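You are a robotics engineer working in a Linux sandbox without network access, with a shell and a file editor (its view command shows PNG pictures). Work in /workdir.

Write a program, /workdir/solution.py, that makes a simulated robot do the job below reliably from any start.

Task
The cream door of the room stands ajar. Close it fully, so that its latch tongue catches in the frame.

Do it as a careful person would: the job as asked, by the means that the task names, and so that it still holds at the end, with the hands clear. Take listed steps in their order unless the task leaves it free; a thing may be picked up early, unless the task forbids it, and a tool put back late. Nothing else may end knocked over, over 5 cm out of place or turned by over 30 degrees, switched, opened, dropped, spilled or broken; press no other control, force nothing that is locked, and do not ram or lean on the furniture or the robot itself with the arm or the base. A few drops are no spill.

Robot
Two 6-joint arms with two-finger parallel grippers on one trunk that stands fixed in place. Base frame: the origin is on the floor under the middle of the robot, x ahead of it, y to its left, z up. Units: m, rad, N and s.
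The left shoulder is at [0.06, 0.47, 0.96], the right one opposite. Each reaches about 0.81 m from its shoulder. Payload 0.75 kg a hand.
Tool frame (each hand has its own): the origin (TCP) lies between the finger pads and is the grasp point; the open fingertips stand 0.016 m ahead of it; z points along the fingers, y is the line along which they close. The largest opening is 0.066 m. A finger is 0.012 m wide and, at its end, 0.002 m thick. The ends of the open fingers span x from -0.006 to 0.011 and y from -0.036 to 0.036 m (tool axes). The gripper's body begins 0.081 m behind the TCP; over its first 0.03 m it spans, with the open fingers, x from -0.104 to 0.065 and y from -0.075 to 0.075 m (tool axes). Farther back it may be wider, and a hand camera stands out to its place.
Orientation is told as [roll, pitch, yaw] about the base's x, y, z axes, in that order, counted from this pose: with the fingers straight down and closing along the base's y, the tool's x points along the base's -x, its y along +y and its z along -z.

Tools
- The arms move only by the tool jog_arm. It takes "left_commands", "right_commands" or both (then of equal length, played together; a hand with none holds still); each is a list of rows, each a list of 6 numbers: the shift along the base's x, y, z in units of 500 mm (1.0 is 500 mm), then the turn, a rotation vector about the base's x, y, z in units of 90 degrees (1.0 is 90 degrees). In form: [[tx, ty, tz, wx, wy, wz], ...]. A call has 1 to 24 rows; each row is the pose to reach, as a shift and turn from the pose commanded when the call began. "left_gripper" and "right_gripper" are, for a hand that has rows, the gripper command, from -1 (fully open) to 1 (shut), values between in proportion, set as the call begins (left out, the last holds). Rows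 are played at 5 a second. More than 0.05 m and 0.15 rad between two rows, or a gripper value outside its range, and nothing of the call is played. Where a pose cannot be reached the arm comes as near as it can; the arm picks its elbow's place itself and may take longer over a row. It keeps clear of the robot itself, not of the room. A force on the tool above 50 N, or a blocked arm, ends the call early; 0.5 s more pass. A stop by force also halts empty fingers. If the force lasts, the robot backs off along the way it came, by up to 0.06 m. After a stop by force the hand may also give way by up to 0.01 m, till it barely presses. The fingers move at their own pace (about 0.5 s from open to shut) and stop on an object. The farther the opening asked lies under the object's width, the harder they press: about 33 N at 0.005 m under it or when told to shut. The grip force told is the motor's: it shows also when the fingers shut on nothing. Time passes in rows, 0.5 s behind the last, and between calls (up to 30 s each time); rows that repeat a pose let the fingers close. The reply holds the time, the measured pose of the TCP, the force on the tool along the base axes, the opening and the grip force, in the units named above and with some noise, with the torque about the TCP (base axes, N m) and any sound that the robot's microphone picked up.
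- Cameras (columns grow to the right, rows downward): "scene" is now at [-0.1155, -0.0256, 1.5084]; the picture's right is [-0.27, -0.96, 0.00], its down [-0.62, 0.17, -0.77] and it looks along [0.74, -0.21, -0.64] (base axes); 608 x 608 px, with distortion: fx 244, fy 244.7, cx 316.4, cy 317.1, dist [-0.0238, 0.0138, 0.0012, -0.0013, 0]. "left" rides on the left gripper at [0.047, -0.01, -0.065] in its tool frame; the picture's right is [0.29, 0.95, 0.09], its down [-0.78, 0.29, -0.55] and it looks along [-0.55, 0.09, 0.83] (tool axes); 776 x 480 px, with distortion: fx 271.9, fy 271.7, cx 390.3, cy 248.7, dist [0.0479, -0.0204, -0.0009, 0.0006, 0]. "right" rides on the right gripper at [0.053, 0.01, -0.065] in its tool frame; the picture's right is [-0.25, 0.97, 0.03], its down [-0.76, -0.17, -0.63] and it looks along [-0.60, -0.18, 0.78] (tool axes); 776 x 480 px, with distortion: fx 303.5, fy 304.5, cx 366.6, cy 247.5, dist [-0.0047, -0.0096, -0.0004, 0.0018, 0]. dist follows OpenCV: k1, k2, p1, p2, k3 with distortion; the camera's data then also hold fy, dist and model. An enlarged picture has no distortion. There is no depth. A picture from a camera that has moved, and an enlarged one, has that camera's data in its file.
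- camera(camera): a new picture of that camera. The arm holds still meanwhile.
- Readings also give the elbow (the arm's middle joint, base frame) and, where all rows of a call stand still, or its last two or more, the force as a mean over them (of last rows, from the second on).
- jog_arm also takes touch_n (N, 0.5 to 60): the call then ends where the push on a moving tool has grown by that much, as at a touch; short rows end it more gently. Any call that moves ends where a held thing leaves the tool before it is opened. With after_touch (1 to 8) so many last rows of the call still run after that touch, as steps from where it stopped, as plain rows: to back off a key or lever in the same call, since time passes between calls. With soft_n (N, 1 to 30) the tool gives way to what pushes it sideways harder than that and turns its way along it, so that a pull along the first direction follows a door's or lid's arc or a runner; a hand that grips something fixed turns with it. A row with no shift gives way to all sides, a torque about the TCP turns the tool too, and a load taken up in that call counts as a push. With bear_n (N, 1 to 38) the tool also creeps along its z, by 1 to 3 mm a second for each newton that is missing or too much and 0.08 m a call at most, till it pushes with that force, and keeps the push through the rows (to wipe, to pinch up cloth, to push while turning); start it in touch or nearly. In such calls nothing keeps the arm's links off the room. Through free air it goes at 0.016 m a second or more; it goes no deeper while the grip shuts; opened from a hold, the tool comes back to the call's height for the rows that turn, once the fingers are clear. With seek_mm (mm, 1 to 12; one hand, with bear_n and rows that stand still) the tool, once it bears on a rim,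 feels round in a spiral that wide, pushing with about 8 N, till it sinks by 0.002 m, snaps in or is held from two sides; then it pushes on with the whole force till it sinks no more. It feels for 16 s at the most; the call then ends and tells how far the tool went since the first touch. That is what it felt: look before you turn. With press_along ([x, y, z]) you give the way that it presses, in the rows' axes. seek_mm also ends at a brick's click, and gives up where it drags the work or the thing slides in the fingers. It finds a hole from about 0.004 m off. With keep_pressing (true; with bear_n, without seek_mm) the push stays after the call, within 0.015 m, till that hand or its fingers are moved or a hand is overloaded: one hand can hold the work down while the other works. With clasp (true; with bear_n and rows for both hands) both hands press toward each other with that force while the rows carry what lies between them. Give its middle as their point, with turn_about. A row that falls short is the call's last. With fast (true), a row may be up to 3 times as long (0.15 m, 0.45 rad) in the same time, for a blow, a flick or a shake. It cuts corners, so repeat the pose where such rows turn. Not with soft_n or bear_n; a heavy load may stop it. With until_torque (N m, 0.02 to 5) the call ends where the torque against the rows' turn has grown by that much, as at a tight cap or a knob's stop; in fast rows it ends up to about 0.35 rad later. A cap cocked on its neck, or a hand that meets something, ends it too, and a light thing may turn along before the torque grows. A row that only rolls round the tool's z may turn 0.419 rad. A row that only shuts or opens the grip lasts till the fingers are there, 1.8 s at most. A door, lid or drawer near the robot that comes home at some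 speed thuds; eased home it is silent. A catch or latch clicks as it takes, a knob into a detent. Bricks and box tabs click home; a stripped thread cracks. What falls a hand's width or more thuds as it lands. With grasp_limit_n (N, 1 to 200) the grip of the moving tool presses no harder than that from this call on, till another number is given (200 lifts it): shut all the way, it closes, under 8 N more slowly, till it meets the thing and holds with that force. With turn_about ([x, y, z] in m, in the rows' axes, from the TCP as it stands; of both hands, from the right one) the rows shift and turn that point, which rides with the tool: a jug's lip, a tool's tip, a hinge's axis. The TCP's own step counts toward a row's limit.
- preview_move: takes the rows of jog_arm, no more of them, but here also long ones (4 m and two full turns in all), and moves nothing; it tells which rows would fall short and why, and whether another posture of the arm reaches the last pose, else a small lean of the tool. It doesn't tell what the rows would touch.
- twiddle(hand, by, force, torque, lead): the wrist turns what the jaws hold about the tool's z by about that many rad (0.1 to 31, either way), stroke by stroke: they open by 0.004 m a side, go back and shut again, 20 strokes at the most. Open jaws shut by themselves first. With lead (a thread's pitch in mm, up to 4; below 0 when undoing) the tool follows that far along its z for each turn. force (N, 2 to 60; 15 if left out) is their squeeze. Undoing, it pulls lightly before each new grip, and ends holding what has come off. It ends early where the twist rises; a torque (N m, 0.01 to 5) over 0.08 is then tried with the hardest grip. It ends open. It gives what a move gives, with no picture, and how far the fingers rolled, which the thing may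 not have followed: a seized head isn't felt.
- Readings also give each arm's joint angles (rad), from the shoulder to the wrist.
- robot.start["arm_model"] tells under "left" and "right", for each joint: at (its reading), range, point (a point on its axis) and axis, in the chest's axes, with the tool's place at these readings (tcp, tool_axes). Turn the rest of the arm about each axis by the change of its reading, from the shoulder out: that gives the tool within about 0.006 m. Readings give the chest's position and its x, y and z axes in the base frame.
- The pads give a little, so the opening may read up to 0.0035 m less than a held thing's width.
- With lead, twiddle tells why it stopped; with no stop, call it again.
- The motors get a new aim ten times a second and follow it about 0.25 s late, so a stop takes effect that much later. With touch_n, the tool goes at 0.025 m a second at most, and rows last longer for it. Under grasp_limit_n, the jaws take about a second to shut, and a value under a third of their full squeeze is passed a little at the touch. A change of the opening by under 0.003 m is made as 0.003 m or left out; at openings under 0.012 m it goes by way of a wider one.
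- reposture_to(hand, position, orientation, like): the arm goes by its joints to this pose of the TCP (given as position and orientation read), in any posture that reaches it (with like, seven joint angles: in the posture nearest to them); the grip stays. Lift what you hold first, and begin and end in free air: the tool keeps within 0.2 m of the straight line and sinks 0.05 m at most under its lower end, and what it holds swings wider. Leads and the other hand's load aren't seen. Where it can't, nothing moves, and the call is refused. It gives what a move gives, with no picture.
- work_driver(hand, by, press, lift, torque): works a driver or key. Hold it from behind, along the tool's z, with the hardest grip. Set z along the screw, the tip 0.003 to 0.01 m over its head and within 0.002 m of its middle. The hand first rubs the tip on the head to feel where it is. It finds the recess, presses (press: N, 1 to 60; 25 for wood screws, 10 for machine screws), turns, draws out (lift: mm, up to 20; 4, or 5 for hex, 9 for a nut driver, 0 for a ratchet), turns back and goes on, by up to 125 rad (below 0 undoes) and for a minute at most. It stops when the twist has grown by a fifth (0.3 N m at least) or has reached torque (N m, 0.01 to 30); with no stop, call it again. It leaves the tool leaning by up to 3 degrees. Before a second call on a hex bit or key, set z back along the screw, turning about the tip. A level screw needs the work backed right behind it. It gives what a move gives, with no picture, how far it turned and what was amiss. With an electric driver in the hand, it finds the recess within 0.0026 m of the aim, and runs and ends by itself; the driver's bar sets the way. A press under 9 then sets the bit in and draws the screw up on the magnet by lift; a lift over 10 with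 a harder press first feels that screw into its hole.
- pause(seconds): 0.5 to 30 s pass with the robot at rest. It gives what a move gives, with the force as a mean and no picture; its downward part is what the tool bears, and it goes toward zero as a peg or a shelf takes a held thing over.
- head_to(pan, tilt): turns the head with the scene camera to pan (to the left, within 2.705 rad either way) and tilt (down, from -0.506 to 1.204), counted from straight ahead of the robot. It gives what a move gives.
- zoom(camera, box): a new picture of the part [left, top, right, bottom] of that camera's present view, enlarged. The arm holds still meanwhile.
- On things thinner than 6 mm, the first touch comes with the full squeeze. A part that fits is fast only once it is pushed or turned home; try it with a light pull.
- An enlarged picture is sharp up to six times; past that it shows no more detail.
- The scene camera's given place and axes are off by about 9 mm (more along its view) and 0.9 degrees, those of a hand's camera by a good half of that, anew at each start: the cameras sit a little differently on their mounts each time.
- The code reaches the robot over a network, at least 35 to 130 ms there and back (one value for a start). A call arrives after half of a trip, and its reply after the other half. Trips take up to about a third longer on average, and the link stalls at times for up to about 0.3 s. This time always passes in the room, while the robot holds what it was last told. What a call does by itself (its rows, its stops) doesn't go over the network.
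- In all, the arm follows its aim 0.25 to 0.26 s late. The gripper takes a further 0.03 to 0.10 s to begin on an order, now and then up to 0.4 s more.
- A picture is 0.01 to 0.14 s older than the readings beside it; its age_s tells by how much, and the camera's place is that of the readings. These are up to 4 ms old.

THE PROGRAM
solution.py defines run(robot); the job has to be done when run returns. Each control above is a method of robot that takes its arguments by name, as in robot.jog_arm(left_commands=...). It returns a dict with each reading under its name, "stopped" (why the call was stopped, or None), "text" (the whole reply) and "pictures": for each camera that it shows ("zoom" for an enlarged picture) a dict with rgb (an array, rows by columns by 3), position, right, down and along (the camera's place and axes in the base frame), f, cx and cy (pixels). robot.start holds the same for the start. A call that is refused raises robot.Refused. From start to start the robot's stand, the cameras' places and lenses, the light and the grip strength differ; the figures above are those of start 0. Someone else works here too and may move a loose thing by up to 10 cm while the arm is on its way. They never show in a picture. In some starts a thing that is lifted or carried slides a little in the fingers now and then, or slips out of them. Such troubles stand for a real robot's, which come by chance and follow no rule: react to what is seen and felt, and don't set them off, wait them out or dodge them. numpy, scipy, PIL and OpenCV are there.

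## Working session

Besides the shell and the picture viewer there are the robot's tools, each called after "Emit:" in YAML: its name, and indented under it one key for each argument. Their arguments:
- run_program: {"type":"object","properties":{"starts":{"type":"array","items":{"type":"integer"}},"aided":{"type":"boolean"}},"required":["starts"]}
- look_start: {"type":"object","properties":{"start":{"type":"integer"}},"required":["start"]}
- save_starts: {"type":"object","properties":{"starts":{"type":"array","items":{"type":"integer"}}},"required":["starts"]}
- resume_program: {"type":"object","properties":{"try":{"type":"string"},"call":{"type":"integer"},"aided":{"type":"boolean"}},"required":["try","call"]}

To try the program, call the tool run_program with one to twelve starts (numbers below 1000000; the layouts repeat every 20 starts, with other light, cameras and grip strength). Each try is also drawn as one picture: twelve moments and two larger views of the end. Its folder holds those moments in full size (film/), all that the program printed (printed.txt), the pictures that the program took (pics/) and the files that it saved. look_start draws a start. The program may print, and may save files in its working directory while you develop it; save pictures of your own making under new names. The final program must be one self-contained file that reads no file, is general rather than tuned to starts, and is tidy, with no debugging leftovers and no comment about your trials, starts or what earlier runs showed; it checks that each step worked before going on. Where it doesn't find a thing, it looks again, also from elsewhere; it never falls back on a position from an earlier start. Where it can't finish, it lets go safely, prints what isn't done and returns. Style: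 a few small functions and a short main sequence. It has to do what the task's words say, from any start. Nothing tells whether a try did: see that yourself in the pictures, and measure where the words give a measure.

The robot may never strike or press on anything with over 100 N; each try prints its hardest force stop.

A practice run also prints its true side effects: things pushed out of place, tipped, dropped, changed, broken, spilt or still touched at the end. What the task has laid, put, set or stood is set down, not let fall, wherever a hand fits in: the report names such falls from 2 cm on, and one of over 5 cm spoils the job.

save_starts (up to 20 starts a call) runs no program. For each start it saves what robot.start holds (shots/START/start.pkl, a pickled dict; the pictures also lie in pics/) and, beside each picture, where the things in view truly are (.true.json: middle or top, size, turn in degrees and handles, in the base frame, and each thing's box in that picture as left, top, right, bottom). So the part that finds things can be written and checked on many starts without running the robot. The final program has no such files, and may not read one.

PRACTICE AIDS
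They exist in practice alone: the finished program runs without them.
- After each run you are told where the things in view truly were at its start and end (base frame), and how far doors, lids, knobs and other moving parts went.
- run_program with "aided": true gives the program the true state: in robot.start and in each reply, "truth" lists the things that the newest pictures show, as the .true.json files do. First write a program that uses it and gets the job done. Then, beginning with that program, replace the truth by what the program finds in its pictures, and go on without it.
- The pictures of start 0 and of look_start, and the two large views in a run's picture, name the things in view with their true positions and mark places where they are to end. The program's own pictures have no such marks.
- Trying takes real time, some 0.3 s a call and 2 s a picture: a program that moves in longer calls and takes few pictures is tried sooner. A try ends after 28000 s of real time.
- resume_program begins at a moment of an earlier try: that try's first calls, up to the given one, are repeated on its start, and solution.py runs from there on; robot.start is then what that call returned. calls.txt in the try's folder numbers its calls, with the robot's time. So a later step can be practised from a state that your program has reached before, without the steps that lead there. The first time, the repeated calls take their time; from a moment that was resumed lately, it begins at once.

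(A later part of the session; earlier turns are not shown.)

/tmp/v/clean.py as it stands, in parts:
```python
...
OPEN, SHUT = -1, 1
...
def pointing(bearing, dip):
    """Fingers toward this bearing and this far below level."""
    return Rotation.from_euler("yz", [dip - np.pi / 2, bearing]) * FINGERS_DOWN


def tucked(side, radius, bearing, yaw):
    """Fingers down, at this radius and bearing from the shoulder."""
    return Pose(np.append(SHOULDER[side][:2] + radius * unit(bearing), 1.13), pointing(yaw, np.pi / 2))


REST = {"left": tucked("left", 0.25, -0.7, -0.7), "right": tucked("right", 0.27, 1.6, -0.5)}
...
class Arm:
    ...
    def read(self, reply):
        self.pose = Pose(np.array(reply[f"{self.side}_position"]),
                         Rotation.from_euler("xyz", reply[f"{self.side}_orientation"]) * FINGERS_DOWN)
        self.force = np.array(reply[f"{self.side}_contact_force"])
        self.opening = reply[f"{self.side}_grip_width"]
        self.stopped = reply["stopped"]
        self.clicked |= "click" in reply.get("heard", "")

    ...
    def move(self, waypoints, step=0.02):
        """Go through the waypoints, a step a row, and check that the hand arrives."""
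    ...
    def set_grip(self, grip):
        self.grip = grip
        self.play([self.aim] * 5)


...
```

```bash
cd /workdir && cat my/clean.py
```

```text
"""Close the door that stands ajar so that its latch catches.

The leaf opens toward the robot and swings shut from left to right, so the left
fingertips start it and the right fingertips press it home. A latch too stiff for
that is drawn back by the door's lever. The head camera locates the leaf from its
free edge against the dark doorway and from its foot on the floor.
"""
from collections import namedtuple

import cv2
import numpy as np
from scipy.spatial.transform import Rotation

LEAF_WIDTH, LEAF_THICKNESS, FLOOR_GAP = 0.783, 0.042, 0.01
PLATE_SIZE, PIVOT_RISE = (0.04, 0.15), 0.025    # the lever's back plate; the pivot over its middle
LEVER_GRIP, LEVER_GAP = 0.06, 0.055             # the grip on its bar, from the pivot and from the leaf
SPRING_BACK = 0.012                             # rad by which a latch that has not caught lifts the leaf off
PUSH_RADIUS = LEAF_WIDTH - 0.08                 # from the hinge
PUSH_HEIGHT = {"left": 1.135, "right": 1.17}    # keeps the hand well above a door lever
SWING_FORCE, LATCH_FORCE, LEVER_FORCE = 12, 40, 25      # N at most
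LATCH_STEP, SEATING_STEPS = 0.0025, 6           # so many more steps follow the click
LEVER_STEPS = 20                                # at most, down to its stop
MOST_LAG = 0.045                                # of the hand behind its aim while it pushes
SIDEWAYS_GIVE = 0.00005                         # m a step for each N along the leaf

SHOULDER = {"left": np.array([0.06, 0.47, 0.96]), "right": np.array([0.06, -0.47, 0.96])}
WRIST_TO_TCP, TCP_TO_TIP = 0.2, 0.016
WRIST_REACH, WRIST_BEND = 0.585, 2.05           # a little inside the joints' limits
FINGERS_DOWN = Rotation.from_matrix(np.diag([-1.0, 1.0, -1.0]))
OPEN, SHUT = -1, 1
HEAD_VIEWS = ((-0.2, 0.6), (0.0, 0.75), (-0.45, 0.7), (-0.2, 0.45))

Edge = namedtuple("Edge", "normal rays")
Pose = namedtuple("Pose", "position turn")
Door = namedtuple("Door", "hinge angle")    # angle: from the free edge to the hinge, grows as it shuts


class Unfinished(Exception):
    """A step did not work and cannot be made good."""


def unit(angle):
    return np.array([np.cos(angle), np.sin(angle)])


def outward(angle):
    """Normal of the face that a leaf at this angle turns to the room."""
    return unit(angle + np.pi / 2)


def heading(vector):
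    return np.arctan2(vector[1], vector[0])


# ---------------------------------------------------------------- seeing

def lens(picture):
    matrix = [[picture["f"], 0, picture["cx"]], [0, picture["fy"], picture["cy"]], [0, 0, 1]]
    return np.array(matrix), np.array(picture["dist"])


def edge_rays(picture, sign):
    """Sight lines to where the picture steps lighter (+1) or darker (-1) toward the right."""
    grey = cv2.GaussianBlur(picture["rgb"].mean(axis=2), (0, 0), 1.2)
    slope = sign * np.gradient(grey, axis=1)
    step = sign * (grey[:, 10:] - grey[:, :-10])     # thin lines make none
    before, here, after, shade = slope[:, 4:-6], slope[:, 5:-5], slope[:, 6:-4], grey[:, 5:-5]
    peak = (here > before) & (here >= after) & (here > 2 + 0.05 * shade) & (step > 0.25 * shade)
    if not peak.any():
        return np.empty((0, 3))
    rows, cols = np.nonzero(peak)
    cols = cols + 5 + 0.5 * (before - after)[peak] / (before - 2 * here + after)[peak]
    flat = cv2.undistortPoints(np.column_stack([cols, rows])[:, None], *lens(picture))
    rays = flat[:, 0] @ [picture["right"], picture["down"]] + picture["along"]
    return rays / np.linalg.norm(rays, axis=1, keepdims=True)


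def straight_edges(picture, sign):
    """The longest straight edges, each as a plane through the camera."""
    rays = unused = edge_rays(picture, sign)
    edges, rng, slack = [], np.random.default_rng(0), 0.8 / picture["f"]
    while len(unused) > 25 and len(edges) < 12:
        normals = np.cross(*unused[rng.integers(len(unused), size=(2, 3000))])
        size = np.linalg.norm(normals, axis=1)
        normals = normals[size > 0.01] / size[size > 0.01, None]
        support = (abs(unused @ normals.T) < slack).sum(axis=0)
        if support.max() < 25:
            break
        normal = normals[support.argmax()]
        for pool in (unused, unused, rays):
            on_edge = pool[abs(pool @ normal) < slack]
            normal = np.linalg.eigh(on_edge.T @ on_edge)[1][:, 0]
        edges.append(Edge(normal, on_edge))
        unused = unused[abs(unused @ normal) > 2 * slack]
    return edges


def uprights(edges, pixels=70):
    return [edge for edge in edges if abs(edge.normal[2]) < 0.06 and len(edge.rays) > pixels]


def levelling(edges):
    """The turn that takes out the camera's tilt error, judged by the room's upright edges."""
    normals = np.array([edge.normal * len(edge.rays) ** 1.5 for edge in uprights(edges)])
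    if len(normals) < 2:
        return Rotation.identity()
    up = np.linalg.eigh(normals.T @ normals)[1][:, 0]
    return Rotation.from_rotvec(np.cross(up * np.sign(up[2]), [0, 0, 1]))


def leaf_from(side, foot, eye, level):
    """(support, door) for this far side of a free edge and this foot; None if they make no leaf."""
    sight = unit(heading(level.apply(side.rays).sum(axis=0)))
    normal = level.apply(foot.normal * np.sign(foot.normal[1]))
    angle, drop = heading(normal) - np.pi / 2, eye[2] - FLOOR_GAP
    distance, slant = -drop * normal[2] / np.hypot(*normal[:2]), -sight @ outward(angle)
    if distance < 0.07 or slant < 0.15:
        return None
    corner = sight * (distance + LEAF_THICKNESS) / slant + LEAF_THICKNESS * outward(angle)
    if not 0.25 < np.linalg.norm(corner) < 0.9:
        return None
    rays = level.apply(foot.rays)
    rays = rays[rays[:, 2] < -0.5]
    along = np.sort((rays[:, :2] * drop / -rays[:, 2:] - corner) @ unit(angle))
    stretch = max(np.split(along, np.flatnonzero(np.diff(along) > 0.04) + 1), key=len)
    if len(stretch) < 25 or not -0.2 < stretch[-1] - LEAF_WIDTH < 0.1:
        return None
    return len(stretch) + len(side.rays), Door(eye[:2] + corner + LEAF_WIDTH * unit(angle), angle)


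def open_door_in(picture):
    """The door, if the picture shows it with a dark gap between leaf and frame."""
    darker, lighter = straight_edges(picture, -1), straight_edges(picture, 1)
    jambs = [heading(edge.rays.sum(axis=0)) for edge in uprights(lighter)]
    sides = [edge for edge in uprights(darker, pixels=200)
             if any(0.02 < heading(edge.rays.sum(axis=0)) - jamb < 0.7 for jamb in jambs)]
    level = levelling(darker + lighter)
    leaves = [leaf_from(side, foot, picture["position"], level) for side in sides for foot in lighter]
    return max(filter(None, leaves), key=lambda leaf: leaf[0], default=(0, None))[1]


def brightness_at(picture, grid, level=Rotation.identity()):
    """How light the picture shows each point of a grid in the room."""
    axes = level.apply([picture["right"], picture["down"], picture["along"]])
    seen = (grid - picture["position"]).reshape(-1, 3) @ axes.T
    pixels = cv2.projectPoints(seen, np.zeros(3), np.zeros(3), *lens(picture))[0]
    pixels = pixels.reshape(*grid.shape[:2], 2).astype(np.float32)
    return cv2.remap(picture["rgb"].mean(axis=2), pixels, None, cv2.INTER_LINEAR, borderMode=cv2.BORDER_REPLICATE)


def lever_in(picture, door, cell=0.002):
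    """The lever's pivot on the leaf, if its back plate shows dark with a lighter face all round."""
    radius, height = np.meshgrid(np.arange(0.55, 0.85, cell), np.arange(0.7, 1.3, cell))
    face = np.dstack([door.hinge - radius[..., None] * unit(door.angle), height])
    cols, rows = (round(size / cell) for size in PLATE_SIZE)
    neighbours = np.zeros((2 * rows + 1, 2 * cols + 1), np.uint8)
    neighbours[::rows, ::cols] = [[1, 1, 1], [1, 0, 1], [1, 1, 1]]
    level = levelling(straight_edges(picture, -1) + straight_edges(picture, 1))
    inside = cv2.blur(brightness_at(picture, face, level), (cols, rows)) + 1
    contrast = cv2.erode(inside, neighbours, borderValue=0) / inside
    return face.reshape(-1, 3)[contrast.argmax()] + [0, 0, PIVOT_RISE] if contrast.max() > 1.5 else None


def level_with_bar(picture, door, pivot):
    """The pivot at the height where a close view shows the lever's bar as stripes across the leaf."""
    reach, rise = np.meshgrid(np.arange(0.04, 0.085, 0.002), np.arange(-0.055, 0.055, 0.001))
    grid = pivot + np.dstack([reach[..., None] * unit(door.angle) + LEVER_GAP * outward(door.angle), rise])
    stripes = np.median(abs(np.gradient(brightness_at(picture, grid), axis=0)), axis=1)
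    return pivot + [0, 0, rise[np.convolve(stripes, np.hanning(35), "same").argmax(), 0]]


def look(robot, view=HEAD_VIEWS[0]):
    robot.head_to(pan=view[0], tilt=view[1])
    return robot.camera(camera="scene")["pictures"]["scene"]


def find(robot, name, locate):
    """What locate makes of the first view that shows the thing."""
    for view in HEAD_VIEWS:
        found = locate(look(robot, view))
        if found is not None:
            return found
    raise Unfinished(f"{name} was not seen")


# ---------------------------------------------------------------- poses

def pointing(bearing, dip):
    """Fingers toward this bearing and this far below level."""
    return Rotation.from_euler("yz", [dip - np.pi / 2, bearing]) * FINGERS_DOWN


def tucked(side, radius, bearing, yaw):
    """Fingers down, at this radius and bearing from the shoulder."""
    return Pose(np.append(SHOULDER[side][:2] + radius * unit(bearing), 1.13), pointing(yaw, np.pi / 2))


REST = {"left": tucked("left", 0.25, -0.7, -0.7), "right": tucked("right", 0.27, 1.6, -0.5)}
OUT_OF_VIEW = tucked("right", 0.15, 1.4, -0.5)


def shifted(pose, shift):
    return Pose(pose.position + np.append(shift, 0), pose.turn)


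def push_spot(side, door, standoff):
    """The point this far in front of where that hand pushes the leaf."""
    spot = door.hinge - PUSH_RADIUS * unit(door.angle) + standoff * outward(door.angle)
    return np.append(spot, PUSH_HEIGHT[side])


def tips_at(spot, turn):
    return Pose(spot - turn.apply([0, 0, TCP_TO_TIP]), turn)


def reachable(side, pose):
    fingers = pose.turn.apply([0, 0, 1])
    wrist = pose.position - WRIST_TO_TCP * fingers - SHOULDER[side]
    return np.linalg.norm(wrist) < WRIST_REACH and abs(heading(wrist) - heading(fingers)) < WRIST_BEND


def square_to(door, spot):
    """The right fingertips at the spot, as square to the leaf as the arm allows; None if out of reach."""
    poses = (tips_at(spot, pointing(door.angle - np.pi / 2 + slant, 0))
             for slant in np.radians(np.arange(0, 61, 3)))
    return next((pose for pose in poses if reachable("right", pose)), None)


def left_pose(door, standoff):
    """The left hand at the leaf, in line with its arm."""
    spot = push_spot("left", door, standoff)
    return tips_at(spot, pointing(heading(spot - SHOULDER["left"]), 0.35))


def right_pose(door, standoff):
    return square_to(door, push_spot("right", door, standoff))


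def lever_pose(door, pivot, standoff):
    """The right hand this far short of the lever, with one finger over it and one under it."""
    offset = LEVER_GRIP * unit(door.angle) + (LEVER_GAP - TCP_TO_TIP + standoff) * outward(door.angle)
    pose = square_to(door, pivot + np.append(offset, 0))
    if not pose:
        raise Unfinished("the lever is out of reach")
    return Pose(pose.position, pose.turn * Rotation.from_euler("z", -np.pi / 2))


# ---------------------------------------------------------------- moving

class Arm:
    """One arm, with the pose that it was last sent to (aim) and its last readings."""

    def __init__(self, robot, side):
        self.robot, self.side, self.grip, self.clicked = robot, side, SHUT, False
        self.read(robot.start)
        self.aim = self.pose

    def read(self, reply):
        self.pose = Pose(np.array(reply[f"{self.side}_position"]),
                         Rotation.from_euler("xyz", reply[f"{self.side}_orientation"]) * FINGERS_DOWN)
        self.force = np.array(reply[f"{self.side}_contact_force"])
        self.opening = reply[f"{self.side}_grip_width"]
        self.stopped = reply["stopped"]
        self.clicked |= "click" in reply.get("heard", "")

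    def play(self, poses, **options):
        """One call through these poses."""
        rows = [np.append((pose.position - self.aim.position) / 0.5,
                          (pose.turn * self.aim.turn.inv()).as_rotvec() / (np.pi / 2)).tolist()
                for pose in poses]
        reply = self.robot.jog_arm(**{f"{self.side}_commands": rows, f"{self.side}_gripper": self.grip}, **options)
        self.read(reply)
        self.aim = self.pose if self.stopped or "out of reach" in reply["text"] else poses[-1]

    def move(self, waypoints, step=0.02):
        """Go through the waypoints, a step a row, and check that the hand arrives."""
        poses = []
        for start, end in zip([self.aim, *waypoints], waypoints):
            shift, turn = end.position - start.position, (end.turn * start.turn.inv()).as_rotvec()
            count = int(max(np.linalg.norm(shift) / step, np.linalg.norm(turn) / 0.12)) + 1
            poses += [Pose(start.position + part * shift, Rotation.from_rotvec(part * turn) * start.turn)
                      for part in np.arange(1, count + 1) / count]
        for first in range(0, len(poses), 24):
            batch = poses[first:first + 24]
            self.play(batch)
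            if self.stopped or np.linalg.norm(self.pose.position - batch[-1].position) > 0.05:
                raise Unfinished(f"the {self.side} hand did not arrive ({self.stopped or 'it fell short'})")

    def strained(self, direction, force):
        """Whether the hand is pushed this way with more than the force, or far off its aim."""
        return self.force @ direction > force or (self.pose.position - self.aim.position) @ direction > MOST_LAG

    def settle(self):
        """Count further moves from where the hand has come to rest."""
        self.aim = Pose(self.pose.position, self.aim.turn)

    def relax(self):
        """Take the push off whatever the hand touches."""
        self.move([Pose(self.pose.position, self.aim.turn)])

    def nudge(self, pose, along):
        """A small step to the pose that gives way to any load along this direction."""
        self.play([shifted(pose, SIDEWAYS_GIVE * (self.force[:2] @ along) * along)])

    def press(self, direction, force, turn):
        """Creep along the direction, pushing with this force at most, while taking up the turn."""
        start = self.aim
        change = (turn * start.turn.inv()).as_rotvec()
        poses = [Pose(start.position, Rotation.from_rotvec(part * change) * start.turn)
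                 for part in np.linspace(0.1, 1, 10)]
        self.play(poses, bear_n=force, press_along=[*direction.tolist(), 0])
        self.settle()

    def set_grip(self, grip):
        self.grip = grip
        self.play([self.aim] * 5)


def retried(step, *arguments):
    """Do the step, with up to two more goes if it fails."""
    for _ in range(2):
        try:
            return step(*arguments)
        except Unfinished as reason:
            print(f"Trying again: {reason}.")
    return step(*arguments)


def leave_sweep(right, door):
    """Bring the right hand out of the gap and round the free edge to the room's side."""
    shoulder = SHOULDER["right"][:2]
    edge = door.hinge - LEAF_WIDTH * unit(door.angle) - LEAF_THICKNESS * outward(door.angle) - shoulder
    radius = np.clip(np.linalg.norm(edge) - 0.16, 0.11, 0.22)
    bearing = (heading(right.pose.position[:2] - shoulder) + heading(edge)) / 2
    arc = zip(np.linspace(bearing, 1.2, 4), np.linspace(0, -0.5, 4))
    right.move([tucked("right", radius, *stage) for stage in arc] + [REST["right"]], step=0.015)


def swing_over(left, door):
    """Push the leaf toward the right arm, as far as the left one reaches."""
    arc = [left_pose(Door(door.hinge, door.angle + swing), 0) for swing in np.arange(0, 0.22, 0.01)]
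    arc = [pose for pose in arc if reachable("left", pose)]
    if arc:
        before = left_pose(door, 0.1)
        try:
            left.move([before])
            left.move(arc, step=0.008)
        finally:
            left.move([before, REST["left"]])


def hand_over(robot, left, door):
    """Swing the leaf till it is seen within the right arm's reach; returns where it stands."""
    for _ in range(3):
        retried(swing_over, left, door)
        door = find(robot, "the half-closed door", open_door_in)
        if right_pose(door, 0.05):
            return door
    raise Unfinished("the door stays out of the right arm's reach")


def touched_door(right, hinge):
    """The door as the right fingertips feel it."""
    return Door(hinge, heading(hinge - right.pose.position[:2]) + TCP_TO_TIP / PUSH_RADIUS)


def swing_to_frame(right, hinge):
    """Follow the leaf round its hinge with a light push till it stops giving way."""
    for _ in range(15):
        start, door = right.pose.position, touched_door(right, hinge)
        pose = right_pose(door, 0) or right.aim
        right.press(-outward(door.angle + 0.03), SWING_FORCE, pose.turn)
        if right.clicked or right.stopped or np.linalg.norm(right.pose.position - start) < 0.01:
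            return


def press_latch(right, door):
    """Push on in small steps till the leaf is seated past the latch's click or the push gets hard."""
    along, out, seating = unit(door.angle), outward(door.angle), SEATING_STEPS
    for _ in range(60):
        if not seating or right.strained([*out, 0], LATCH_FORCE):
            return
        seating -= right.clicked
        right.nudge(shifted(right.aim, LATCH_STEP * (-out - 0.25 * along)), along)
        if right.stopped:
            return


def push_home(right, door):
    """Push the leaf shut with the right fingertips and take them away; returns where it was last felt."""
    before = right_pose(door, 0.05)
    approach = Pose(shifted(before, -0.12 * unit(door.angle)).position, pointing(-0.3, 0.6))
    try:
        right.move([approach, before])
        swing_to_frame(right, door.hinge)
        press_latch(right, touched_door(right, door.hinge))
        door = touched_door(right, door.hinge)
        right.move([shifted(right.aim, 0.08 * outward(door.angle + 0.15))], step=0.015)
    finally:
        right.move([approach, REST["right"]])
    right.settle()
    return door


def step_lever(right, door, way):
    """Carry the held lever a step down (+1) or up (-1)."""
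    shift = way * np.append(-0.0007 * unit(door.angle), -0.0045)
    roll = Rotation.from_rotvec(way * np.append(0.05 * outward(door.angle), 0))
    right.nudge(Pose(right.aim.position + shift, roll * right.aim.turn), unit(door.angle))


def ease_home(right, door):
    """Press the held lever down, bring the leaf home and let the lever up again."""
    right.relax()
    steps = 0
    while steps < LEVER_STEPS and not right.strained([0, 0, 1], LEVER_FORCE):
        step_lever(right, door, 1)
        steps += 1
    press_latch(right, door)
    for _ in range(steps):
        step_lever(right, door, -1)


def grasp_lever(robot, right, door, pivot):
    """Line the open fingers up by the hand's camera and shut them; tells whether they hold the bar."""
    right.set_grip(OPEN)
    pivot = level_with_bar(robot.camera(camera="right")["pictures"]["right"], door, pivot)
    for standoff in (0.05, 0):
        right.settle()
        right.move([lever_pose(door, pivot, standoff)], step=0.008)
    right.set_grip(SHUT)
    return right.opening > 0.004


def shut_by_lever(robot, right, door):
    """Take hold of the lever, shut the leaf with the latch drawn back, and let go."""
    right.move([OUT_OF_VIEW])
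    pivot = find(robot, "the lever", lambda picture: lever_in(picture, door))
    before = lever_pose(door, pivot, 0.08)
    midway = Pose((REST["right"].position + before.position) / 2, pointing(-0.3, 0.6))
    try:
        right.move([REST["right"], midway, before])
        if grasp_lever(robot, right, door, pivot):
            ease_home(right, door)
    finally:
        right.relax()
        right.set_grip(OPEN)
        right.move([before, midway, REST["right"]])
        right.set_grip(SHUT)


def latch(robot, right, door):
    """Bring the leaf home; it counts as latched when the latch has clicked and no gap shows."""
    felt = push_home(right, door)
    if not right.clicked:
        shut_by_lever(robot, right, Door(felt.hinge, felt.angle - SPRING_BACK))
    if not right.clicked or open_door_in(look(robot)):
        right.clicked = False
        raise Unfinished("the latch did not catch")


def close_door(robot):
    left, right = Arm(robot, "left"), Arm(robot, "right")
    retried(left.move, [REST["left"]])
    door = find(robot, "the open door", open_door_in)
    retried(leave_sweep, right, door)
    door = hand_over(robot, left, door)
    retried(latch, robot, right, door)


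def run(robot):
    try:
        close_door(robot)
        print("The door is shut: its latch clicked and no gap shows.")
    except (Unfinished, robot.Refused) as reason:
        print(f"Closing the door is not done: {reason}.")
```

```bash
cd /workdir && cat my/fake.py; echo ------; cat my/dbg_lever2.txt; ls; ls my
```

```text
import sys; sys.path.insert(0,'/workdir')
import numpy as np, clean as sol
from scipy.spatial.transform import Rotation as Rot
from kin import *
def hand_pts():
    P=[]
    for z in np.linspace(-.08,.016,6): P.append([0,0,z,.002+(.016-z)*.35])
    for y in np.linspace(-.075,.075,7):
        for x in(-.025,.025):
            for z in(-.081,-.12): P.append([x,y,z,0])
    for y in(-.022,.022):
        for z in(-.081,-.125): P.append([-.104,y,z,0]);P.append([-.06,y,z,0])
    P.append([.053,0,-.065,.018])
    return np.array(P)
HP=hand_pts()
def box(q,lo,hi):
    d=np.maximum(np.array(lo)-q,q-np.array(hi)); return np.linalg.norm(np.maximum(d,0),axis=1)+np.minimum(d.max(1),0)
class Fake:
    class Refused(Exception): pass
    def __init__(s,n):
        s.start,_=load(n); s.H,s.a,s.w=door(n); s.log={}; s.phase='park'
        s.P={k:(np.array(s.start[k+'_position']),Rot.from_euler('xyz',s.start[k+'_orientation'])*sol.FINGERS_DOWN) for k in S}
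    def rec(s,k,v,f=min):
        if s.phase=='sweep' and k in('wall','r sweep'): s.__dict__.setdefault('tr',{}).setdefault(k,[]).append(round(float(v),3))
        s.log[k]=f(s.log.get(k,v),v)
    def loc(s,X,a): return np.c_[-(X[:,:2]-s.H)@unit(a),(X[:,:2]-s.H)@unit(a+np.pi/2),X[:,2]]
    def set(s,side,p,R):
        s.P[side]=(p,R); z=R.apply([0,0,1]); k=ik(side,p,z)
        tip=p+.016*z; q=s.loc(tip[None],s.a)[0]
        if q[0]<.783 and -.03<q[1]<0: s.a+=-q[1]/q[0]
        X=np.vstack([p+R.apply(HP[:,:3]),np.linspace(k['W'],k['E'],8),np.linspace(k['E'],S[side],5),[k['W']+.05*z]]); r=np.r_[HP[:,3],[.05,.05,.05,.03,.03,.05,.06,.07],[.07,.06,.03,.03,.06],.04]
        q=s.loc(X,s.a); d=box(q,[0,-.042,0],[.783,0,2])-r
        s.rec(side[0]+' '+s.phase,(d if s.phase in('park','sweep') else d[6:]).min())
        if s.phase=='home' and q[5,0]>.76: s.rec('tip',d[:6].min())
        s.rec('lever'+s.phase[:3]*(s.phase=='lev'),(box(q,[.59,-.11,1.005],[.74,.07,1.04])-r)[6*(s.phase=='lev'):].min())
        q=s.loc(X,s.w); s.rec('wall '+s.phase,(box(q,[.785,-.15,0],[3,.02,2])-r).min())
        s.rec(side[0]+'D',k['D'],max); s.rec(side[0]+'bend '+s.phase,k['bend'],max if side=='right' else min)
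    def jog_arm(s,**kw):
        side='left' if 'left_commands' in kw else 'right'; rows=np.array(kw[side+'_commands']); p,R=s.P[side]; rep=dict(stopped=None,text=''); c=np.zeros(3)
        for row in rows:
            if 'bear_n' in kw and s.a<s.w-(.026 if kw['bear_n']<24 else 0): c=c+.006*np.array(kw['press_along'])
            s.set(side,p+row[:3]*.5+c,Rot.from_rotvec(row[3:]*np.pi/2)*R)
        if s.a>=s.w and 'slant' not in s.log:
            rep['heard']='click'; s.log['slant']=np.degrees(sol.heading(s.P[side][1].apply([0,0,1]))-s.w)+90; s.log['rad']=np.linalg.norm(s.P[side][0][:2]-s.H)
        for k in S: rep[k+'_contact_force']=[0,0,0]; rep[k+'_grip_width']=.009; rep[k+'_position']=s.P[k][0]; rep[k+'_orientation']=(s.P[k][1]*sol.FINGERS_DOWN.inv()).as_euler('xyz')
        return rep
def wrap(name,ph):
    f=getattr(sol,name)
    def g(arm,*a):
        arm.robot.phase=ph
        if ph=='home': arm.robot.log['over']=np.degrees(arm.robot.w-arm.robot.a)
        return f(arm,*a)
    setattr(sol,name,g)
wrap('leave_sweep','sweep');wrap('swing_over','push');wrap('push_home','home')
err=np.zeros(2)
sol.look=lambda r,view=None: r
sol.open_door_in=lambda r: sol.Door(r.H+err,r.a) if r.w-r.a>.1 else None
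sol.lever_in=lambda r,d: np.append(r.H-.72*unit(r.a),1.02)
_pl,_sl=sol.press_latch,sol.shut_by_lever
def pl(arm,d):
    if arm.robot.phase=='lev': arm.robot.a=arm.robot.w; arm.move([sol.shifted(arm.aim,-.018*sol.outward(d.angle))])
def sl(r,arm,d): r.phase='lev'; _sl(r,arm,d)
sol.press_latch,sol.shut_by_lever=pl,sl
import warnings,io,contextlib; warnings.simplefilter('ignore')
if __name__=='__main__':
  if len(sys.argv)>1: err[:]=[float(x) for x in sys.argv[1:3]]
  L=[]
  import os; N=sorted(map(int,os.listdir('shots')))
  for n in N:
    r=Fake(n); o=io.StringIO()
    with contextlib.redirect_stdout(o): sol.run(r)
    L.append(r.log)
    if 0: print(n,r.start['right_position'],{k:v[:9] for k,v in r.tr.items()})
    if n in(0,3,7,10,12,32,19,18) or 'not' in o.getvalue(): print(n,' '.join('%s %.3f'%kv for kv in r.log.items()),o.getvalue() if 'not' in o.getvalue() else '')
  for k in L[0]:
    v=np.array([l.get(k,np.nan) for l in L]); print(k,'%.3f (%d) .. %.3f (%d)'%(np.nanmin(v),N[np.nanargmin(v)],np.nanmax(v),N[np.nanargmax(v)]),end=' | ')
------


_press_latch, _ease_home, _lever_in, _set_grip, _run = press_latch, ease_home, lever_in, Arm.set_grip, run
S = {'lever': False}
def truth():
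    T = S['robot'].camera(camera='scene')['truth']; T = T['things'] if isinstance(T, dict) else T
    return {x['name']: x for x in T}
def show(tag, arm):
    T = truth(); H = np.array(T['door']['pivot'][:2]); lv = T.get('door lever')
    a = S['w'] - np.radians(T['door']['now'])
    loc = lambda p: [round(float(v), 3) for v in (-(p[:2] - H) @ unit(a), (p[:2] - H) @ outward(a), p[2] - S['z'])]
    if isinstance(arm, Arm):
        print(tag, 'aim', loc(arm.aim.position), 'at', loc(arm.pose.position), 'F', [round(float(v)) for v in (arm.force[:2] @ unit(a), arm.force[:2] @ outward(a), arm.force[2])], arm.opening, 'door', T['door']['now'], 'lever', lv and lv['now'], arm.clicked, arm.stopped or '')
    else:
        print(tag, arm is not None and loc(arm), 'door', T['door']['now'])
def lever_in(picture, door):
    p = _lever_in(picture, door); show('pivot', p); return p
def press_latch(right, door):
    if S['lever']:
        _press_latch(right, door); show('in', right)
def ease_home(right, door):
    S['lever'] = True; show('held', right); _ease_home(right, door); S['lever'] = False
def run(robot):
    S['robot'] = robot; T = robot.start['truth']; T = T['things'] if isinstance(T, dict) else T; T = {x['name']: x for x in T}
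    lv = T['door lever']['pivot']; S['w'] = heading(np.array(T['door']['pivot'][:2]) - lv[:2]) + np.radians(T['door']['now']); S['z'] = lv[2]
    _run(robot)

_lwb = level_with_bar
def level_with_bar(*a):
    p = _lwb(*a); show('bar', p); S['go'] = 1; return p
def set_grip(self, g):
    if S.pop('go', 0): show('around', self)
    _set_grip(self, g)
Arm.set_grip = set_grip
my
pics
runs
shots
solution.py
start0
a.png
clean.py
clean_push_only.py
dbg.txt
dbg_all.txt
dbg_lever.txt
dbg_lever2.txt
exp1.py
fake.py
geo.py
kin.py
m0.png
m1.png
m2.png
m3.png
t1.py
t2.py
t3.py
t4.py
t5.py
t6.py
t7.py
t8.py
t9.py
vis.py
```

```bash
cd /workdir && python3 - <<'E'
s=open('my/fake.py').read()
if 'level_with_bar' not in s:
    s=s.replace("_pl,_sl=","Fake.camera=lambda s,**k:{'pictures':{'right':None}}\nsol.level_with_bar=lambda p,d,piv:piv\n_pl,_sl=")
open('my/fake.py','w').write(s)
E
cp my/clean.py /tmp/clean_base.py
for o in "-0.3, 0.6" "-0.1, 0.6" "-0.3, 0.8" "0.0, 0.8"; do
python3 - "$o" <<'E'
import sys
s=open('/tmp/clean_base.py').read()
s=s.replace('before.position) / 2, pointing(-0.3, 0.6))','before.position) / 2, pointing(%s))'%sys.argv[1])
open('/workdir/my/clean.py','w').write(s)
E
echo "== $o"; python3 my/fake.py | tail -1 | tr '|' '\n' | grep -E "lev|rbend|rD"; done; cp /tmp/clean_base.py my/clean.py
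```

```text
== -0.3, 0.6
 lever 0.057 (10) .. 0.059 (12) 
 rD 0.479 (12) .. 0.586 (10) 
 rbend sweep 1.815 (53) .. 2.000 (112) 
 rbend home 1.865 (3) .. 2.053 (12) 
 r lev 0.078 (10) .. 0.101 (13) 
 leverlev 0.008 (10) .. 0.032 (13) 
 wall lev 0.026 (19) .. 0.105 (58) 
 rbend lev 1.894 (6) .. 1.894 (51) 
== -0.1, 0.6
 lever 0.057 (10) .. 0.059 (12) 
 rD 0.479 (12) .. 0.586 (10) 
 rbend sweep 1.815 (53) .. 2.000 (112) 
 rbend home 1.865 (3) .. 2.053 (12) 
 r lev 0.078 (10) .. 0.101 (13) 
 leverlev 0.008 (30) .. 0.032 (13) 
 wall lev 0.026 (19) .. 0.105 (58) 
 rbend lev 1.894 (6) .. 1.894 (51) 
== -0.3, 0.8
 lever 0.057 (10) .. 0.059 (12) 
 rD 0.479 (12) .. 0.586 (10) 
 rbend sweep 1.815 (53) .. 2.000 (112) 
 rbend home 1.865 (3) .. 2.053 (12) 
 r lev 0.078 (10) .. 0.101 (13) 
 leverlev 0.008 (10) .. 0.032 (13) 
 wall lev 0.026 (19) .. 0.105 (58) 
 rbend lev 1.894 (6) .. 1.894 (51) 
== 0.0, 0.8
 lever 0.057 (10) .. 0.059 (12) 
 rD 0.479 (12) .. 0.586 (30) 
 rbend sweep 1.815 (53) .. 2.000 (112) 
 rbend home 1.865 (3) .. 2.053 (12) 
 r lev 0.078 (10) .. 0.101 (13) 
 leverlev 0.008 (10) .. 0.032 (13) 
 wall lev 0.026 (19) .. 0.105 (58) 
 rbend lev 1.894 (6) .. 1.894 (51) 
```

```bash
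cd /workdir && python3 - <<'E'
s=open('my/clean.py').read()
s=s.replace('pointing(-0.3, 0.6))','HALF_RAISED)')
s=s.replace('OUT_OF_VIEW = tucked("right", 0.15, 1.4, -0.5)\n','OUT_OF_VIEW = tucked("right", 0.15, 1.4, -0.5)\nHALF_RAISED = pointing(-0.3, 0.6)    # spares the right wrist between its rest and the leaf\n')
s=s.replace('''HALF_RAISED)
    try:
        right.move([approach, before])''','''HALF_RAISED)
    right.grip = SHUT
    try:
        right.move([approach, before])''')
s=s.replace('''        right.move([before, midway, REST["right"]])
        right.set_grip(SHUT)
''','''        right.move([before, midway, REST["right"]])
''')
open('my/clean.py','w').write(s)
E
diff /tmp/clean_base.py my/clean.py; python3 my/fake.py | tail -1 | tr '|' '\n'; cat my/clean.py my/dbg_lever2.txt > solution.py
```

```text
199a200
> HALF_RAISED = pointing(-0.3, 0.6)    # spares the right wrist between its rest and the leaf
392c393,394
<     approach = Pose(shifted(before, -0.12 * unit(door.angle)).position, pointing(-0.3, 0.6))
---
>     approach = Pose(shifted(before, -0.12 * unit(door.angle)).position, HALF_RAISED)
>     right.grip = SHUT
440c442
<     midway = Pose((REST["right"].position + before.position) / 2, pointing(-0.3, 0.6))
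---
>     midway = Pose((REST["right"].position + before.position) / 2, HALF_RAISED)
449d450
<         right.set_grip(SHUT)
l park 0.050 (33) .. 0.411 (172) 
 lever 0.057 (10) .. 0.059 (12) 
 wall park 0.366 (33) .. 0.741 (12) 
 lD 0.570 (47) .. 0.588 (44) 
 lbend park 1.637 (152) .. 1.796 (11) 
 r sweep 0.015 (52) .. 0.130 (70) 
 wall sweep 0.004 (32) .. 0.180 (58) 
 rD 0.479 (12) .. 0.586 (10) 
 rbend sweep 1.815 (53) .. 2.000 (112) 
 l push 0.042 (50) .. 0.054 (32) 
 wall push 0.168 (13) .. 0.298 (12) 
 lbend push 0.159 (26) .. 0.233 (72) 
 over 12.968 (7) .. 23.854 (12) 
 r home 0.040 (12) .. 0.061 (13) 
 tip 0.048 (10) .. 0.051 (19) 
 wall home 0.057 (10) .. 0.072 (13) 
 rbend home 1.865 (3) .. 2.053 (12) 
 r lev 0.078 (10) .. 0.101 (13) 
 leverlev 0.008 (10) .. 0.032 (13) 
 wall lev 0.026 (19) .. 0.105 (58) 
 rbend lev 1.894 (6) .. 1.894 (51) 
 slant -2.129 (13) .. 8.184 (10) 
 rad 0.675 (13) .. 0.679 (10) 
 
```

Emit:
run_program:
  starts: [13,32,8,5,30,33]
  aided: true

```text
start 13: the program ran to its end; ended at 123 s after 93 calls; force stops 0; side effects: none; picture: runs/031_start13/film.png
truly, at the start (base frame, m): door middle [0.668, 0.085, 1.006], turned to 25.0 degrees (shut 0.0, open 100.0); door lever middle [0.403, -0.029, 1.028], turned to -0.0 degrees (shut 0.0, open 40.0)
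truly, at the end (base frame, m): door middle [0.775, -0.047, 1.006], turned to -0.0 degrees (shut 0.0, open 100.0)
truly, parts that move: door turns from 0 (shut) to 100 (open) degrees: 25 at the start, -0 to 25 on the way, -0 at the end; door lever turns from 0 (shut) to 40 (open) degrees: -0 at the start, -0 to 40 on the way, -0 at the end
pivot [0.708, 0.019, 0.022] door 1.5
bar [0.708, 0.019, 0.025] door 1.5
around aim [0.647, 0.073, 0.025] at [0.644, 0.072, 0.022] F [26, 4, -3] 0.0661 door 1.5 lever -0.0 False 
held aim [0.647, 0.073, 0.025] at [0.644, 0.072, 0.021] F [21, 2, 0] 0.0154 door 1.5 lever -0.0 False 
in aim [0.654, 0.062, -0.069] at [0.654, 0.071, -0.022] F [5, 12, 19] 0.0171 door -0.0 lever 40.0 True 
The door is shut: its latch clicked and no gap shows.

start 32: the program ran to its end; ended at 119 s after 75 calls; force stops 0; side effects: none; picture: runs/031_start32/film.png
truly, at the start (base frame, m): door middle [0.59, -0.152, 0.996], turned to 25.0 degrees (shut 0.0, open 100.0); door lever middle [0.31, -0.222, 1.018], turned to -0.0 degrees (shut 0.0, open 40.0)
truly, at the end (base frame, m): door middle [0.675, -0.299, 0.996], turned to -0.0 degrees (shut 0.0, open 100.0)
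truly, parts that move: door turns from 0 (shut) to 100 (open) degrees: 25 at the start, -0 to 25 on the way, -0 at the end; door lever turns from 0 (shut) to 40 (open) degrees: -0 at the start, -0 to 16.5 on the way, -0 at the end
pivot [0.714, 0.001, -0.006] door 1.5
bar [0.714, 0.001, -0.009] door 1.5
around aim [0.654, 0.056, -0.009] at [0.652, 0.057, -0.015] F [8, 4, -2] 0.0659 door 1.5 lever -0.0 False 
held aim [0.654, 0.056, -0.009] at [0.651, 0.056, -0.009] F [6, 2, 6] 0.0185 door 1.5 lever 3.7 False 
in aim [0.666, 0.036, -0.04] at [0.653, 0.049, -0.027] F [2, 26, 19] 0.0155 door -0.0 lever 16.5 True 
The door is shut: its latch clicked and no gap shows.

start 8: the program ran to its end; ended at 133 s after 95 calls; force stops 0; side effects: none; picture: runs/031_start8/film.png
truly, at the start (base frame, m): door middle [0.701, 0.112, 1.006], turned to 25.0 degrees (shut 0.0, open 100.0); door lever middle [0.438, -0.006, 1.028], turned to -0.0 degrees (shut 0.0, open 40.0)
truly, at the end (base frame, m): door middle [0.811, -0.018, 1.006], turned to 0.0 degrees (shut 0.0, open 100.0)
truly, parts that move: door turns from 0 (shut) to 100 (open) degrees: 25 at the start, -0 to 25 on the way, 0 at the end; door lever turns from 0 (shut) to 40 (open) degrees: -0 at the start, -0 to 40 on the way, -0 at the end
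pivot [0.716, -0.003, 0.002] door 1.9
bar [0.716, -0.003, -0.004] door 1.9
around aim [0.656, 0.052, -0.004] at [0.656, 0.052, -0.003] F [-17, 0, 1] 0.066 door 1.9 lever -0.0 False 
held aim [0.656, 0.052, -0.004] at [0.656, 0.051, -0.002] F [-2, 1, 2] 0.0136 door 1.9 lever -0.0 False 
in aim [0.669, 0.044, -0.092] at [0.668, 0.049, -0.05] F [-1, 7, 19] 0.0145 door -0.0 lever 40.0 True 
The door is shut: its latch clicked and no gap shows.

start 5: the program ran to its end; ended at 123 s after 87 calls; force stops 0; side effects: none; picture: runs/031_start5/film.png
truly, at the start (base frame, m): door middle [0.707, 0.111, 0.994], turned to 25.0 degrees (shut 0.0, open 100.0); door lever middle [0.439, 0.002, 1.015], turned to -0.0 degrees (shut 0.0, open 40.0)
truly, at the end (base frame, m): door middle [0.812, -0.022, 0.994], turned to -0.0 degrees (shut 0.0, open 100.0)
truly, parts that move: door turns from 0 (shut) to 100 (open) degrees: 25 at the start, -0 to 25 on the way, -0 at the end; door lever turns from 0 (shut) to 40 (open) degrees: -0 at the start, -0 to 38.3 on the way, -0 at the end
pivot [0.731, 0.009, 0.024] door 1.5
bar [0.731, 0.009, 0.013] door 1.5
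around aim [0.669, 0.062, 0.013] at [0.669, 0.062, 0.013] F [-15, 0, 1] 0.0659 door 1.5 lever -0.0 False 
held aim [0.669, 0.062, 0.013] at [0.669, 0.062, 0.006] F [-22, -2, -1] 0.0144 door 1.5 lever -0.0 False 
in aim [0.679, 0.052, -0.071] at [0.677, 0.059, -0.025] F [9, 11, 26] 0.0151 door -0.0 lever 38.3 True 
The door is shut: its latch clicked and no gap shows.

start 30: the program ran to its end; ended at 131 s after 88 calls; force stops 0; side effects: none; picture: runs/031_start30/film.png
truly, at the start (base frame, m): door middle [0.782, 0.118, 1.003], turned to 25.0 degrees (shut 0.0, open 100.0); door lever middle [0.512, 0.017, 1.025], turned to -0.0 degrees (shut 0.0, open 40.0)
truly, at the end (base frame, m): door middle [0.883, -0.018, 1.003], turned to -0.0 degrees (shut 0.0, open 100.0)
truly, parts that move: door turns from 0 (shut) to 100 (open) degrees: 25 at the start, -0 to 25 on the way, -0 at the end; door lever turns from 0 (shut) to 40 (open) degrees: -0 at the start, -0 to 30 on the way, -0 at the end
pivot [0.736, 0.007, 0.029] door 1.5
bar [0.736, 0.007, -0.002] door 1.5
around aim [0.678, 0.059, -0.002] at [0.677, 0.063, -0.021] F [33, 4, -4] 0.066 door 1.5 lever -0.0 False 
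held aim [0.678, 0.059, -0.002] at [0.677, 0.06, 0.004] F [7, 1, 5] 0.0149 door 1.5 lever -0.0 False 
in aim [0.686, 0.046, -0.064] at [0.682, 0.06, -0.019] F [22, 10, 23] 0.0164 door -0.0 lever 30.0 True 
The door is shut: its latch clicked and no gap shows.

start 33: the program ran to its end; ended at 128 s after 87 calls; force stops 0; side effects: none; picture: runs/031_start33/film.png
truly, at the start (base frame, m): door middle [0.668, 0.085, 1.006], turned to 25.0 degrees (shut 0.0, open 100.0); door lever middle [0.403, -0.029, 1.028], turned to -0.0 degrees (shut 0.0, open 40.0)
truly, at the end (base frame, m): door middle [0.775, -0.047, 1.006], turned to -0.0 degrees (shut 0.0, open 100.0)
truly, parts that move: door turns from 0 (shut) to 100 (open) degrees: 25 at the start, 0 to 25 on the way, -0 at the end; door lever turns from 0 (shut) to 40 (open) degrees: -0 at the start, -0 to 40 on the way, -0 at the end
pivot [0.721, 0.018, 0.022] door 1.5
bar [0.721, 0.018, 0.028] door 1.5
around aim [0.661, 0.072, 0.028] at [0.658, 0.074, 0.016] F [23, 4, -4] 0.066 door 1.5 lever -0.0 False 
held aim [0.661, 0.072, 0.028] at [0.659, 0.072, 0.018] F [9, 1, -1] 0.0149 door 1.5 lever 2.3 False 
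in aim [0.666, 0.063, -0.058] at [0.666, 0.071, -0.012] F [8, 12, 24] 0.0155 door -0.0 lever 40.0 True 
The door is shut: its latch clicked and no gap shows.
```

```bash
cd /workdir && cp my/clean.py solution.py && python3 -m py_compile solution.py && (python3 -m pyflakes solution.py 2>/dev/null; true) && grep -nE "truth|open\(|pickle|start [0-9]|trial" solution.py; wc -l solution.py; md5sum solution.py; ls runs | tail -8
```

```text
477 solution.py
13b84db2ccd095ec4edd61e72a255249  solution.py
029_start50
030_start13
031_start13
031_start30
031_start32
031_start33
031_start5
031_start8
```

Emit:
run_program:
  starts: [400,401,402,403,404,405,406,407,408,409]

```text
start 400: the program ran to its end; ended at 72 s after 40 calls; force stops 0; side effects: none; picture: runs/032_start400/film.png
truly, at the start (base frame, m): door middle [0.705, 0.033, 1.0], turned to 25.0 degrees (shut 0.0, open 100.0); door lever middle [0.431, -0.058, 1.022], turned to -0.0 degrees (shut 0.0, open 40.0)
truly, at the end (base frame, m): door middle [0.801, -0.107, 1.0], turned to -0.0 degrees (shut 0.0, open 100.0)
truly, parts that move: door turns from 0 (shut) to 100 (open) degrees: 25 at the start, -0 to 25 on the way, -0 at the end; door lever turns from 0 (shut) to 40 (open) degrees: -0 at the start, -0 to -0 on the way, -0 at the end
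The door is shut: its latch clicked and no gap shows.

start 401: the program ran to its end; ended at 63 s after 31 calls; force stops 1, the hardest at 50 N; side effects: none; picture: runs/032_start401/film.png
truly, at the start (base frame, m): door middle [0.693, 0.0, 1.004], turned to 25.0 degrees (shut 0.0, open 100.0); door lever middle [0.417, -0.084, 1.025], turned to -0.0 degrees (shut 0.0, open 40.0)
truly, at the end (base frame, m): door middle [0.786, -0.143, 1.004], turned to -0.0 degrees (shut 0.0, open 100.0)
truly, parts that move: door turns from 0 (shut) to 100 (open) degrees: 25 at the start, -0 to 25 on the way, -0 at the end; door lever turns from 0 (shut) to 40 (open) degrees: -0 at the start, -0 to -0 on the way, -0 at the end
The door is shut: its latch clicked and no gap shows.

start 402: the program ran to its end; ended at 66 s after 37 calls; force stops 0; side effects: none; picture: runs/032_start402/film.png
truly, at the start (base frame, m): door middle [0.656, 0.012, 1.006], turned to 25.0 degrees (shut 0.0, open 100.0); door lever middle [0.383, -0.079, 1.027], turned to -0.0 degrees (shut 0.0, open 40.0)
truly, at the end (base frame, m): door middle [0.753, -0.128, 1.006], turned to -0.0 degrees (shut 0.0, open 100.0)
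truly, parts that move: door turns from 0 (shut) to 100 (open) degrees: 25 at the start, -0 to 25 on the way, -0 at the end; door lever turns from 0 (shut) to 40 (open) degrees: -0 at the start, -0 to -0 on the way, -0 at the end
The door is shut: its latch clicked and no gap shows.

start 403: the program ran to its end; ended at 76 s after 42 calls; force stops 0; side effects: none; picture: runs/032_start403/film.png
truly, at the start (base frame, m): door middle [0.756, 0.119, 1.004], turned to 25.0 degrees (shut 0.0, open 100.0); door lever middle [0.491, 0.005, 1.025], turned to -0.0 degrees (shut 0.0, open 40.0)
truly, at the end (base frame, m): door middle [0.864, -0.013, 1.004], turned to -0.0 degrees (shut 0.0, open 100.0)
truly, parts that move: door turns from 0 (shut) to 100 (open) degrees: 25 at the start, -0 to 25 on the way, -0 at the end; door lever turns from 0 (shut) to 40 (open) degrees: -0 at the start, -0 to -0 on the way, -0 at the end
The door is shut: its latch clicked and no gap shows.

start 404: the program ran to its end; ended at 64 s after 32 calls; force stops 0; side effects: none; picture: runs/032_start404/film.png
truly, at the start (base frame, m): door middle [0.687, -0.011, 1.005], turned to 25.0 degrees (shut 0.0, open 100.0); door lever middle [0.409, -0.091, 1.027], turned to -0.0 degrees (shut 0.0, open 40.0)
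truly, at the end (base frame, m): door middle [0.777, -0.154, 1.005], turned to -0.0 degrees (shut 0.0, open 100.0)
truly, parts that move: door turns from 0 (shut) to 100 (open) degrees: 25 at the start, 0 to 25 on the way, -0 at the end; door lever turns from 0 (shut) to 40 (open) degrees: -0 at the start, -0 to -0 on the way, -0 at the end
The door is shut: its latch clicked and no gap shows.

start 405: the program ran to its end; ended at 70 s after 38 calls; force stops 0; side effects: none; picture: runs/032_start405/film.png
truly, at the start (base frame, m): door middle [0.707, 0.112, 0.994], turned to 25.0 degrees (shut 0.0, open 100.0); door lever middle [0.439, 0.002, 1.015], turned to -0.0 degrees (shut 0.0, open 40.0)
truly, at the end (base frame, m): door middle [0.812, -0.022, 0.994], turned to -0.0 degrees (shut 0.0, open 100.0)
truly, parts that move: door turns from 0 (shut) to 100 (open) degrees: 25 at the start, -0 to 25 on the way, -0 at the end; door lever turns from 0 (shut) to 40 (open) degrees: -0 at the start, -0 to -0 on the way, -0 at the end
The door is shut: its latch clicked and no gap shows.

start 406: the program ran to its end; ended at 61 s after 29 calls; force stops 1, the hardest at 50 N; side effects: none; picture: runs/032_start406/film.png
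truly, at the start (base frame, m): door middle [0.706, 0.107, 1.0], turned to 25.0 degrees (shut 0.0, open 100.0); door lever middle [0.438, -0.002, 1.022], turned to -0.0 degrees (shut 0.0, open 40.0)
truly, at the end (base frame, m): door middle [0.81, -0.027, 1.0], turned to -0.0 degrees (shut 0.0, open 100.0)
truly, parts that move: door turns from 0 (shut) to 100 (open) degrees: 25 at the start, -0 to 25 on the way, -0 at the end; door lever turns from 0 (shut) to 40 (open) degrees: -0 at the start, -0 to -0 on the way, -0 at the end
The door is shut: its latch clicked and no gap shows.

start 407: the program ran to its end; ended at 143 s after 110 calls; force stops 0; side effects: none; picture: runs/032_start407/film.png
truly, at the start (base frame, m): door middle [0.716, 0.137, 1.005], turned to 25.0 degrees (shut 0.0, open 100.0); door lever middle [0.451, 0.021, 1.026], turned to -0.0 degrees (shut 0.0, open 40.0)
truly, at the end (base frame, m): door middle [0.824, 0.007, 1.005], turned to -0.0 degrees (shut 0.0, open 100.0)
truly, parts that move: door turns from 0 (shut) to 100 (open) degrees: 25 at the start, 0 to 25 on the way, -0 at the end; door lever turns from 0 (shut) to 40 (open) degrees: -0 at the start, -0 to 40 on the way, -0 at the end
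The door is shut: its latch clicked and no gap shows.

start 408: the program ran to its end; ended at 65 s after 34 calls; force stops 0; side effects: none; picture: runs/032_start408/film.png
truly, at the start (base frame, m): door middle [0.701, 0.112, 1.006], turned to 25.0 degrees (shut 0.0, open 100.0); door lever middle [0.438, -0.006, 1.028], turned to -0.0 degrees (shut 0.0, open 40.0)
truly, at the end (base frame, m): door middle [0.811, -0.018, 1.006], turned to -0.0 degrees (shut 0.0, open 100.0)
truly, parts that move: door turns from 0 (shut) to 100 (open) degrees: 25 at the start, -0 to 25 on the way, -0 at the end; door lever turns from 0 (shut) to 40 (open) degrees: -0 at the start, -0 to -0 on the way, -0 at the end
The door is shut: its latch clicked and no gap shows.

start 409: the program ran to its end; ended at 70 s after 36 calls; force stops 0; side effects: none; picture: runs/032_start409/film.png
truly, at the start (base frame, m): door middle [0.713, -0.036, 1.005], turned to 25.0 degrees (shut 0.0, open 100.0); door lever middle [0.433, -0.104, 1.027], turned to -0.0 degrees (shut 0.0, open 40.0)
truly, at the end (base frame, m): door middle [0.797, -0.184, 1.005], turned to -0.0 degrees (shut 0.0, open 100.0)
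truly, parts that move: door turns from 0 (shut) to 100 (open) degrees: 25 at the start, -0 to 25 on the way, -0 at the end; door lever turns from 0 (shut) to 40 (open) degrees: -0 at the start, -0 to 11.5 on the way, -0 at the end
The door is shut: its latch clicked and no gap shows.
```

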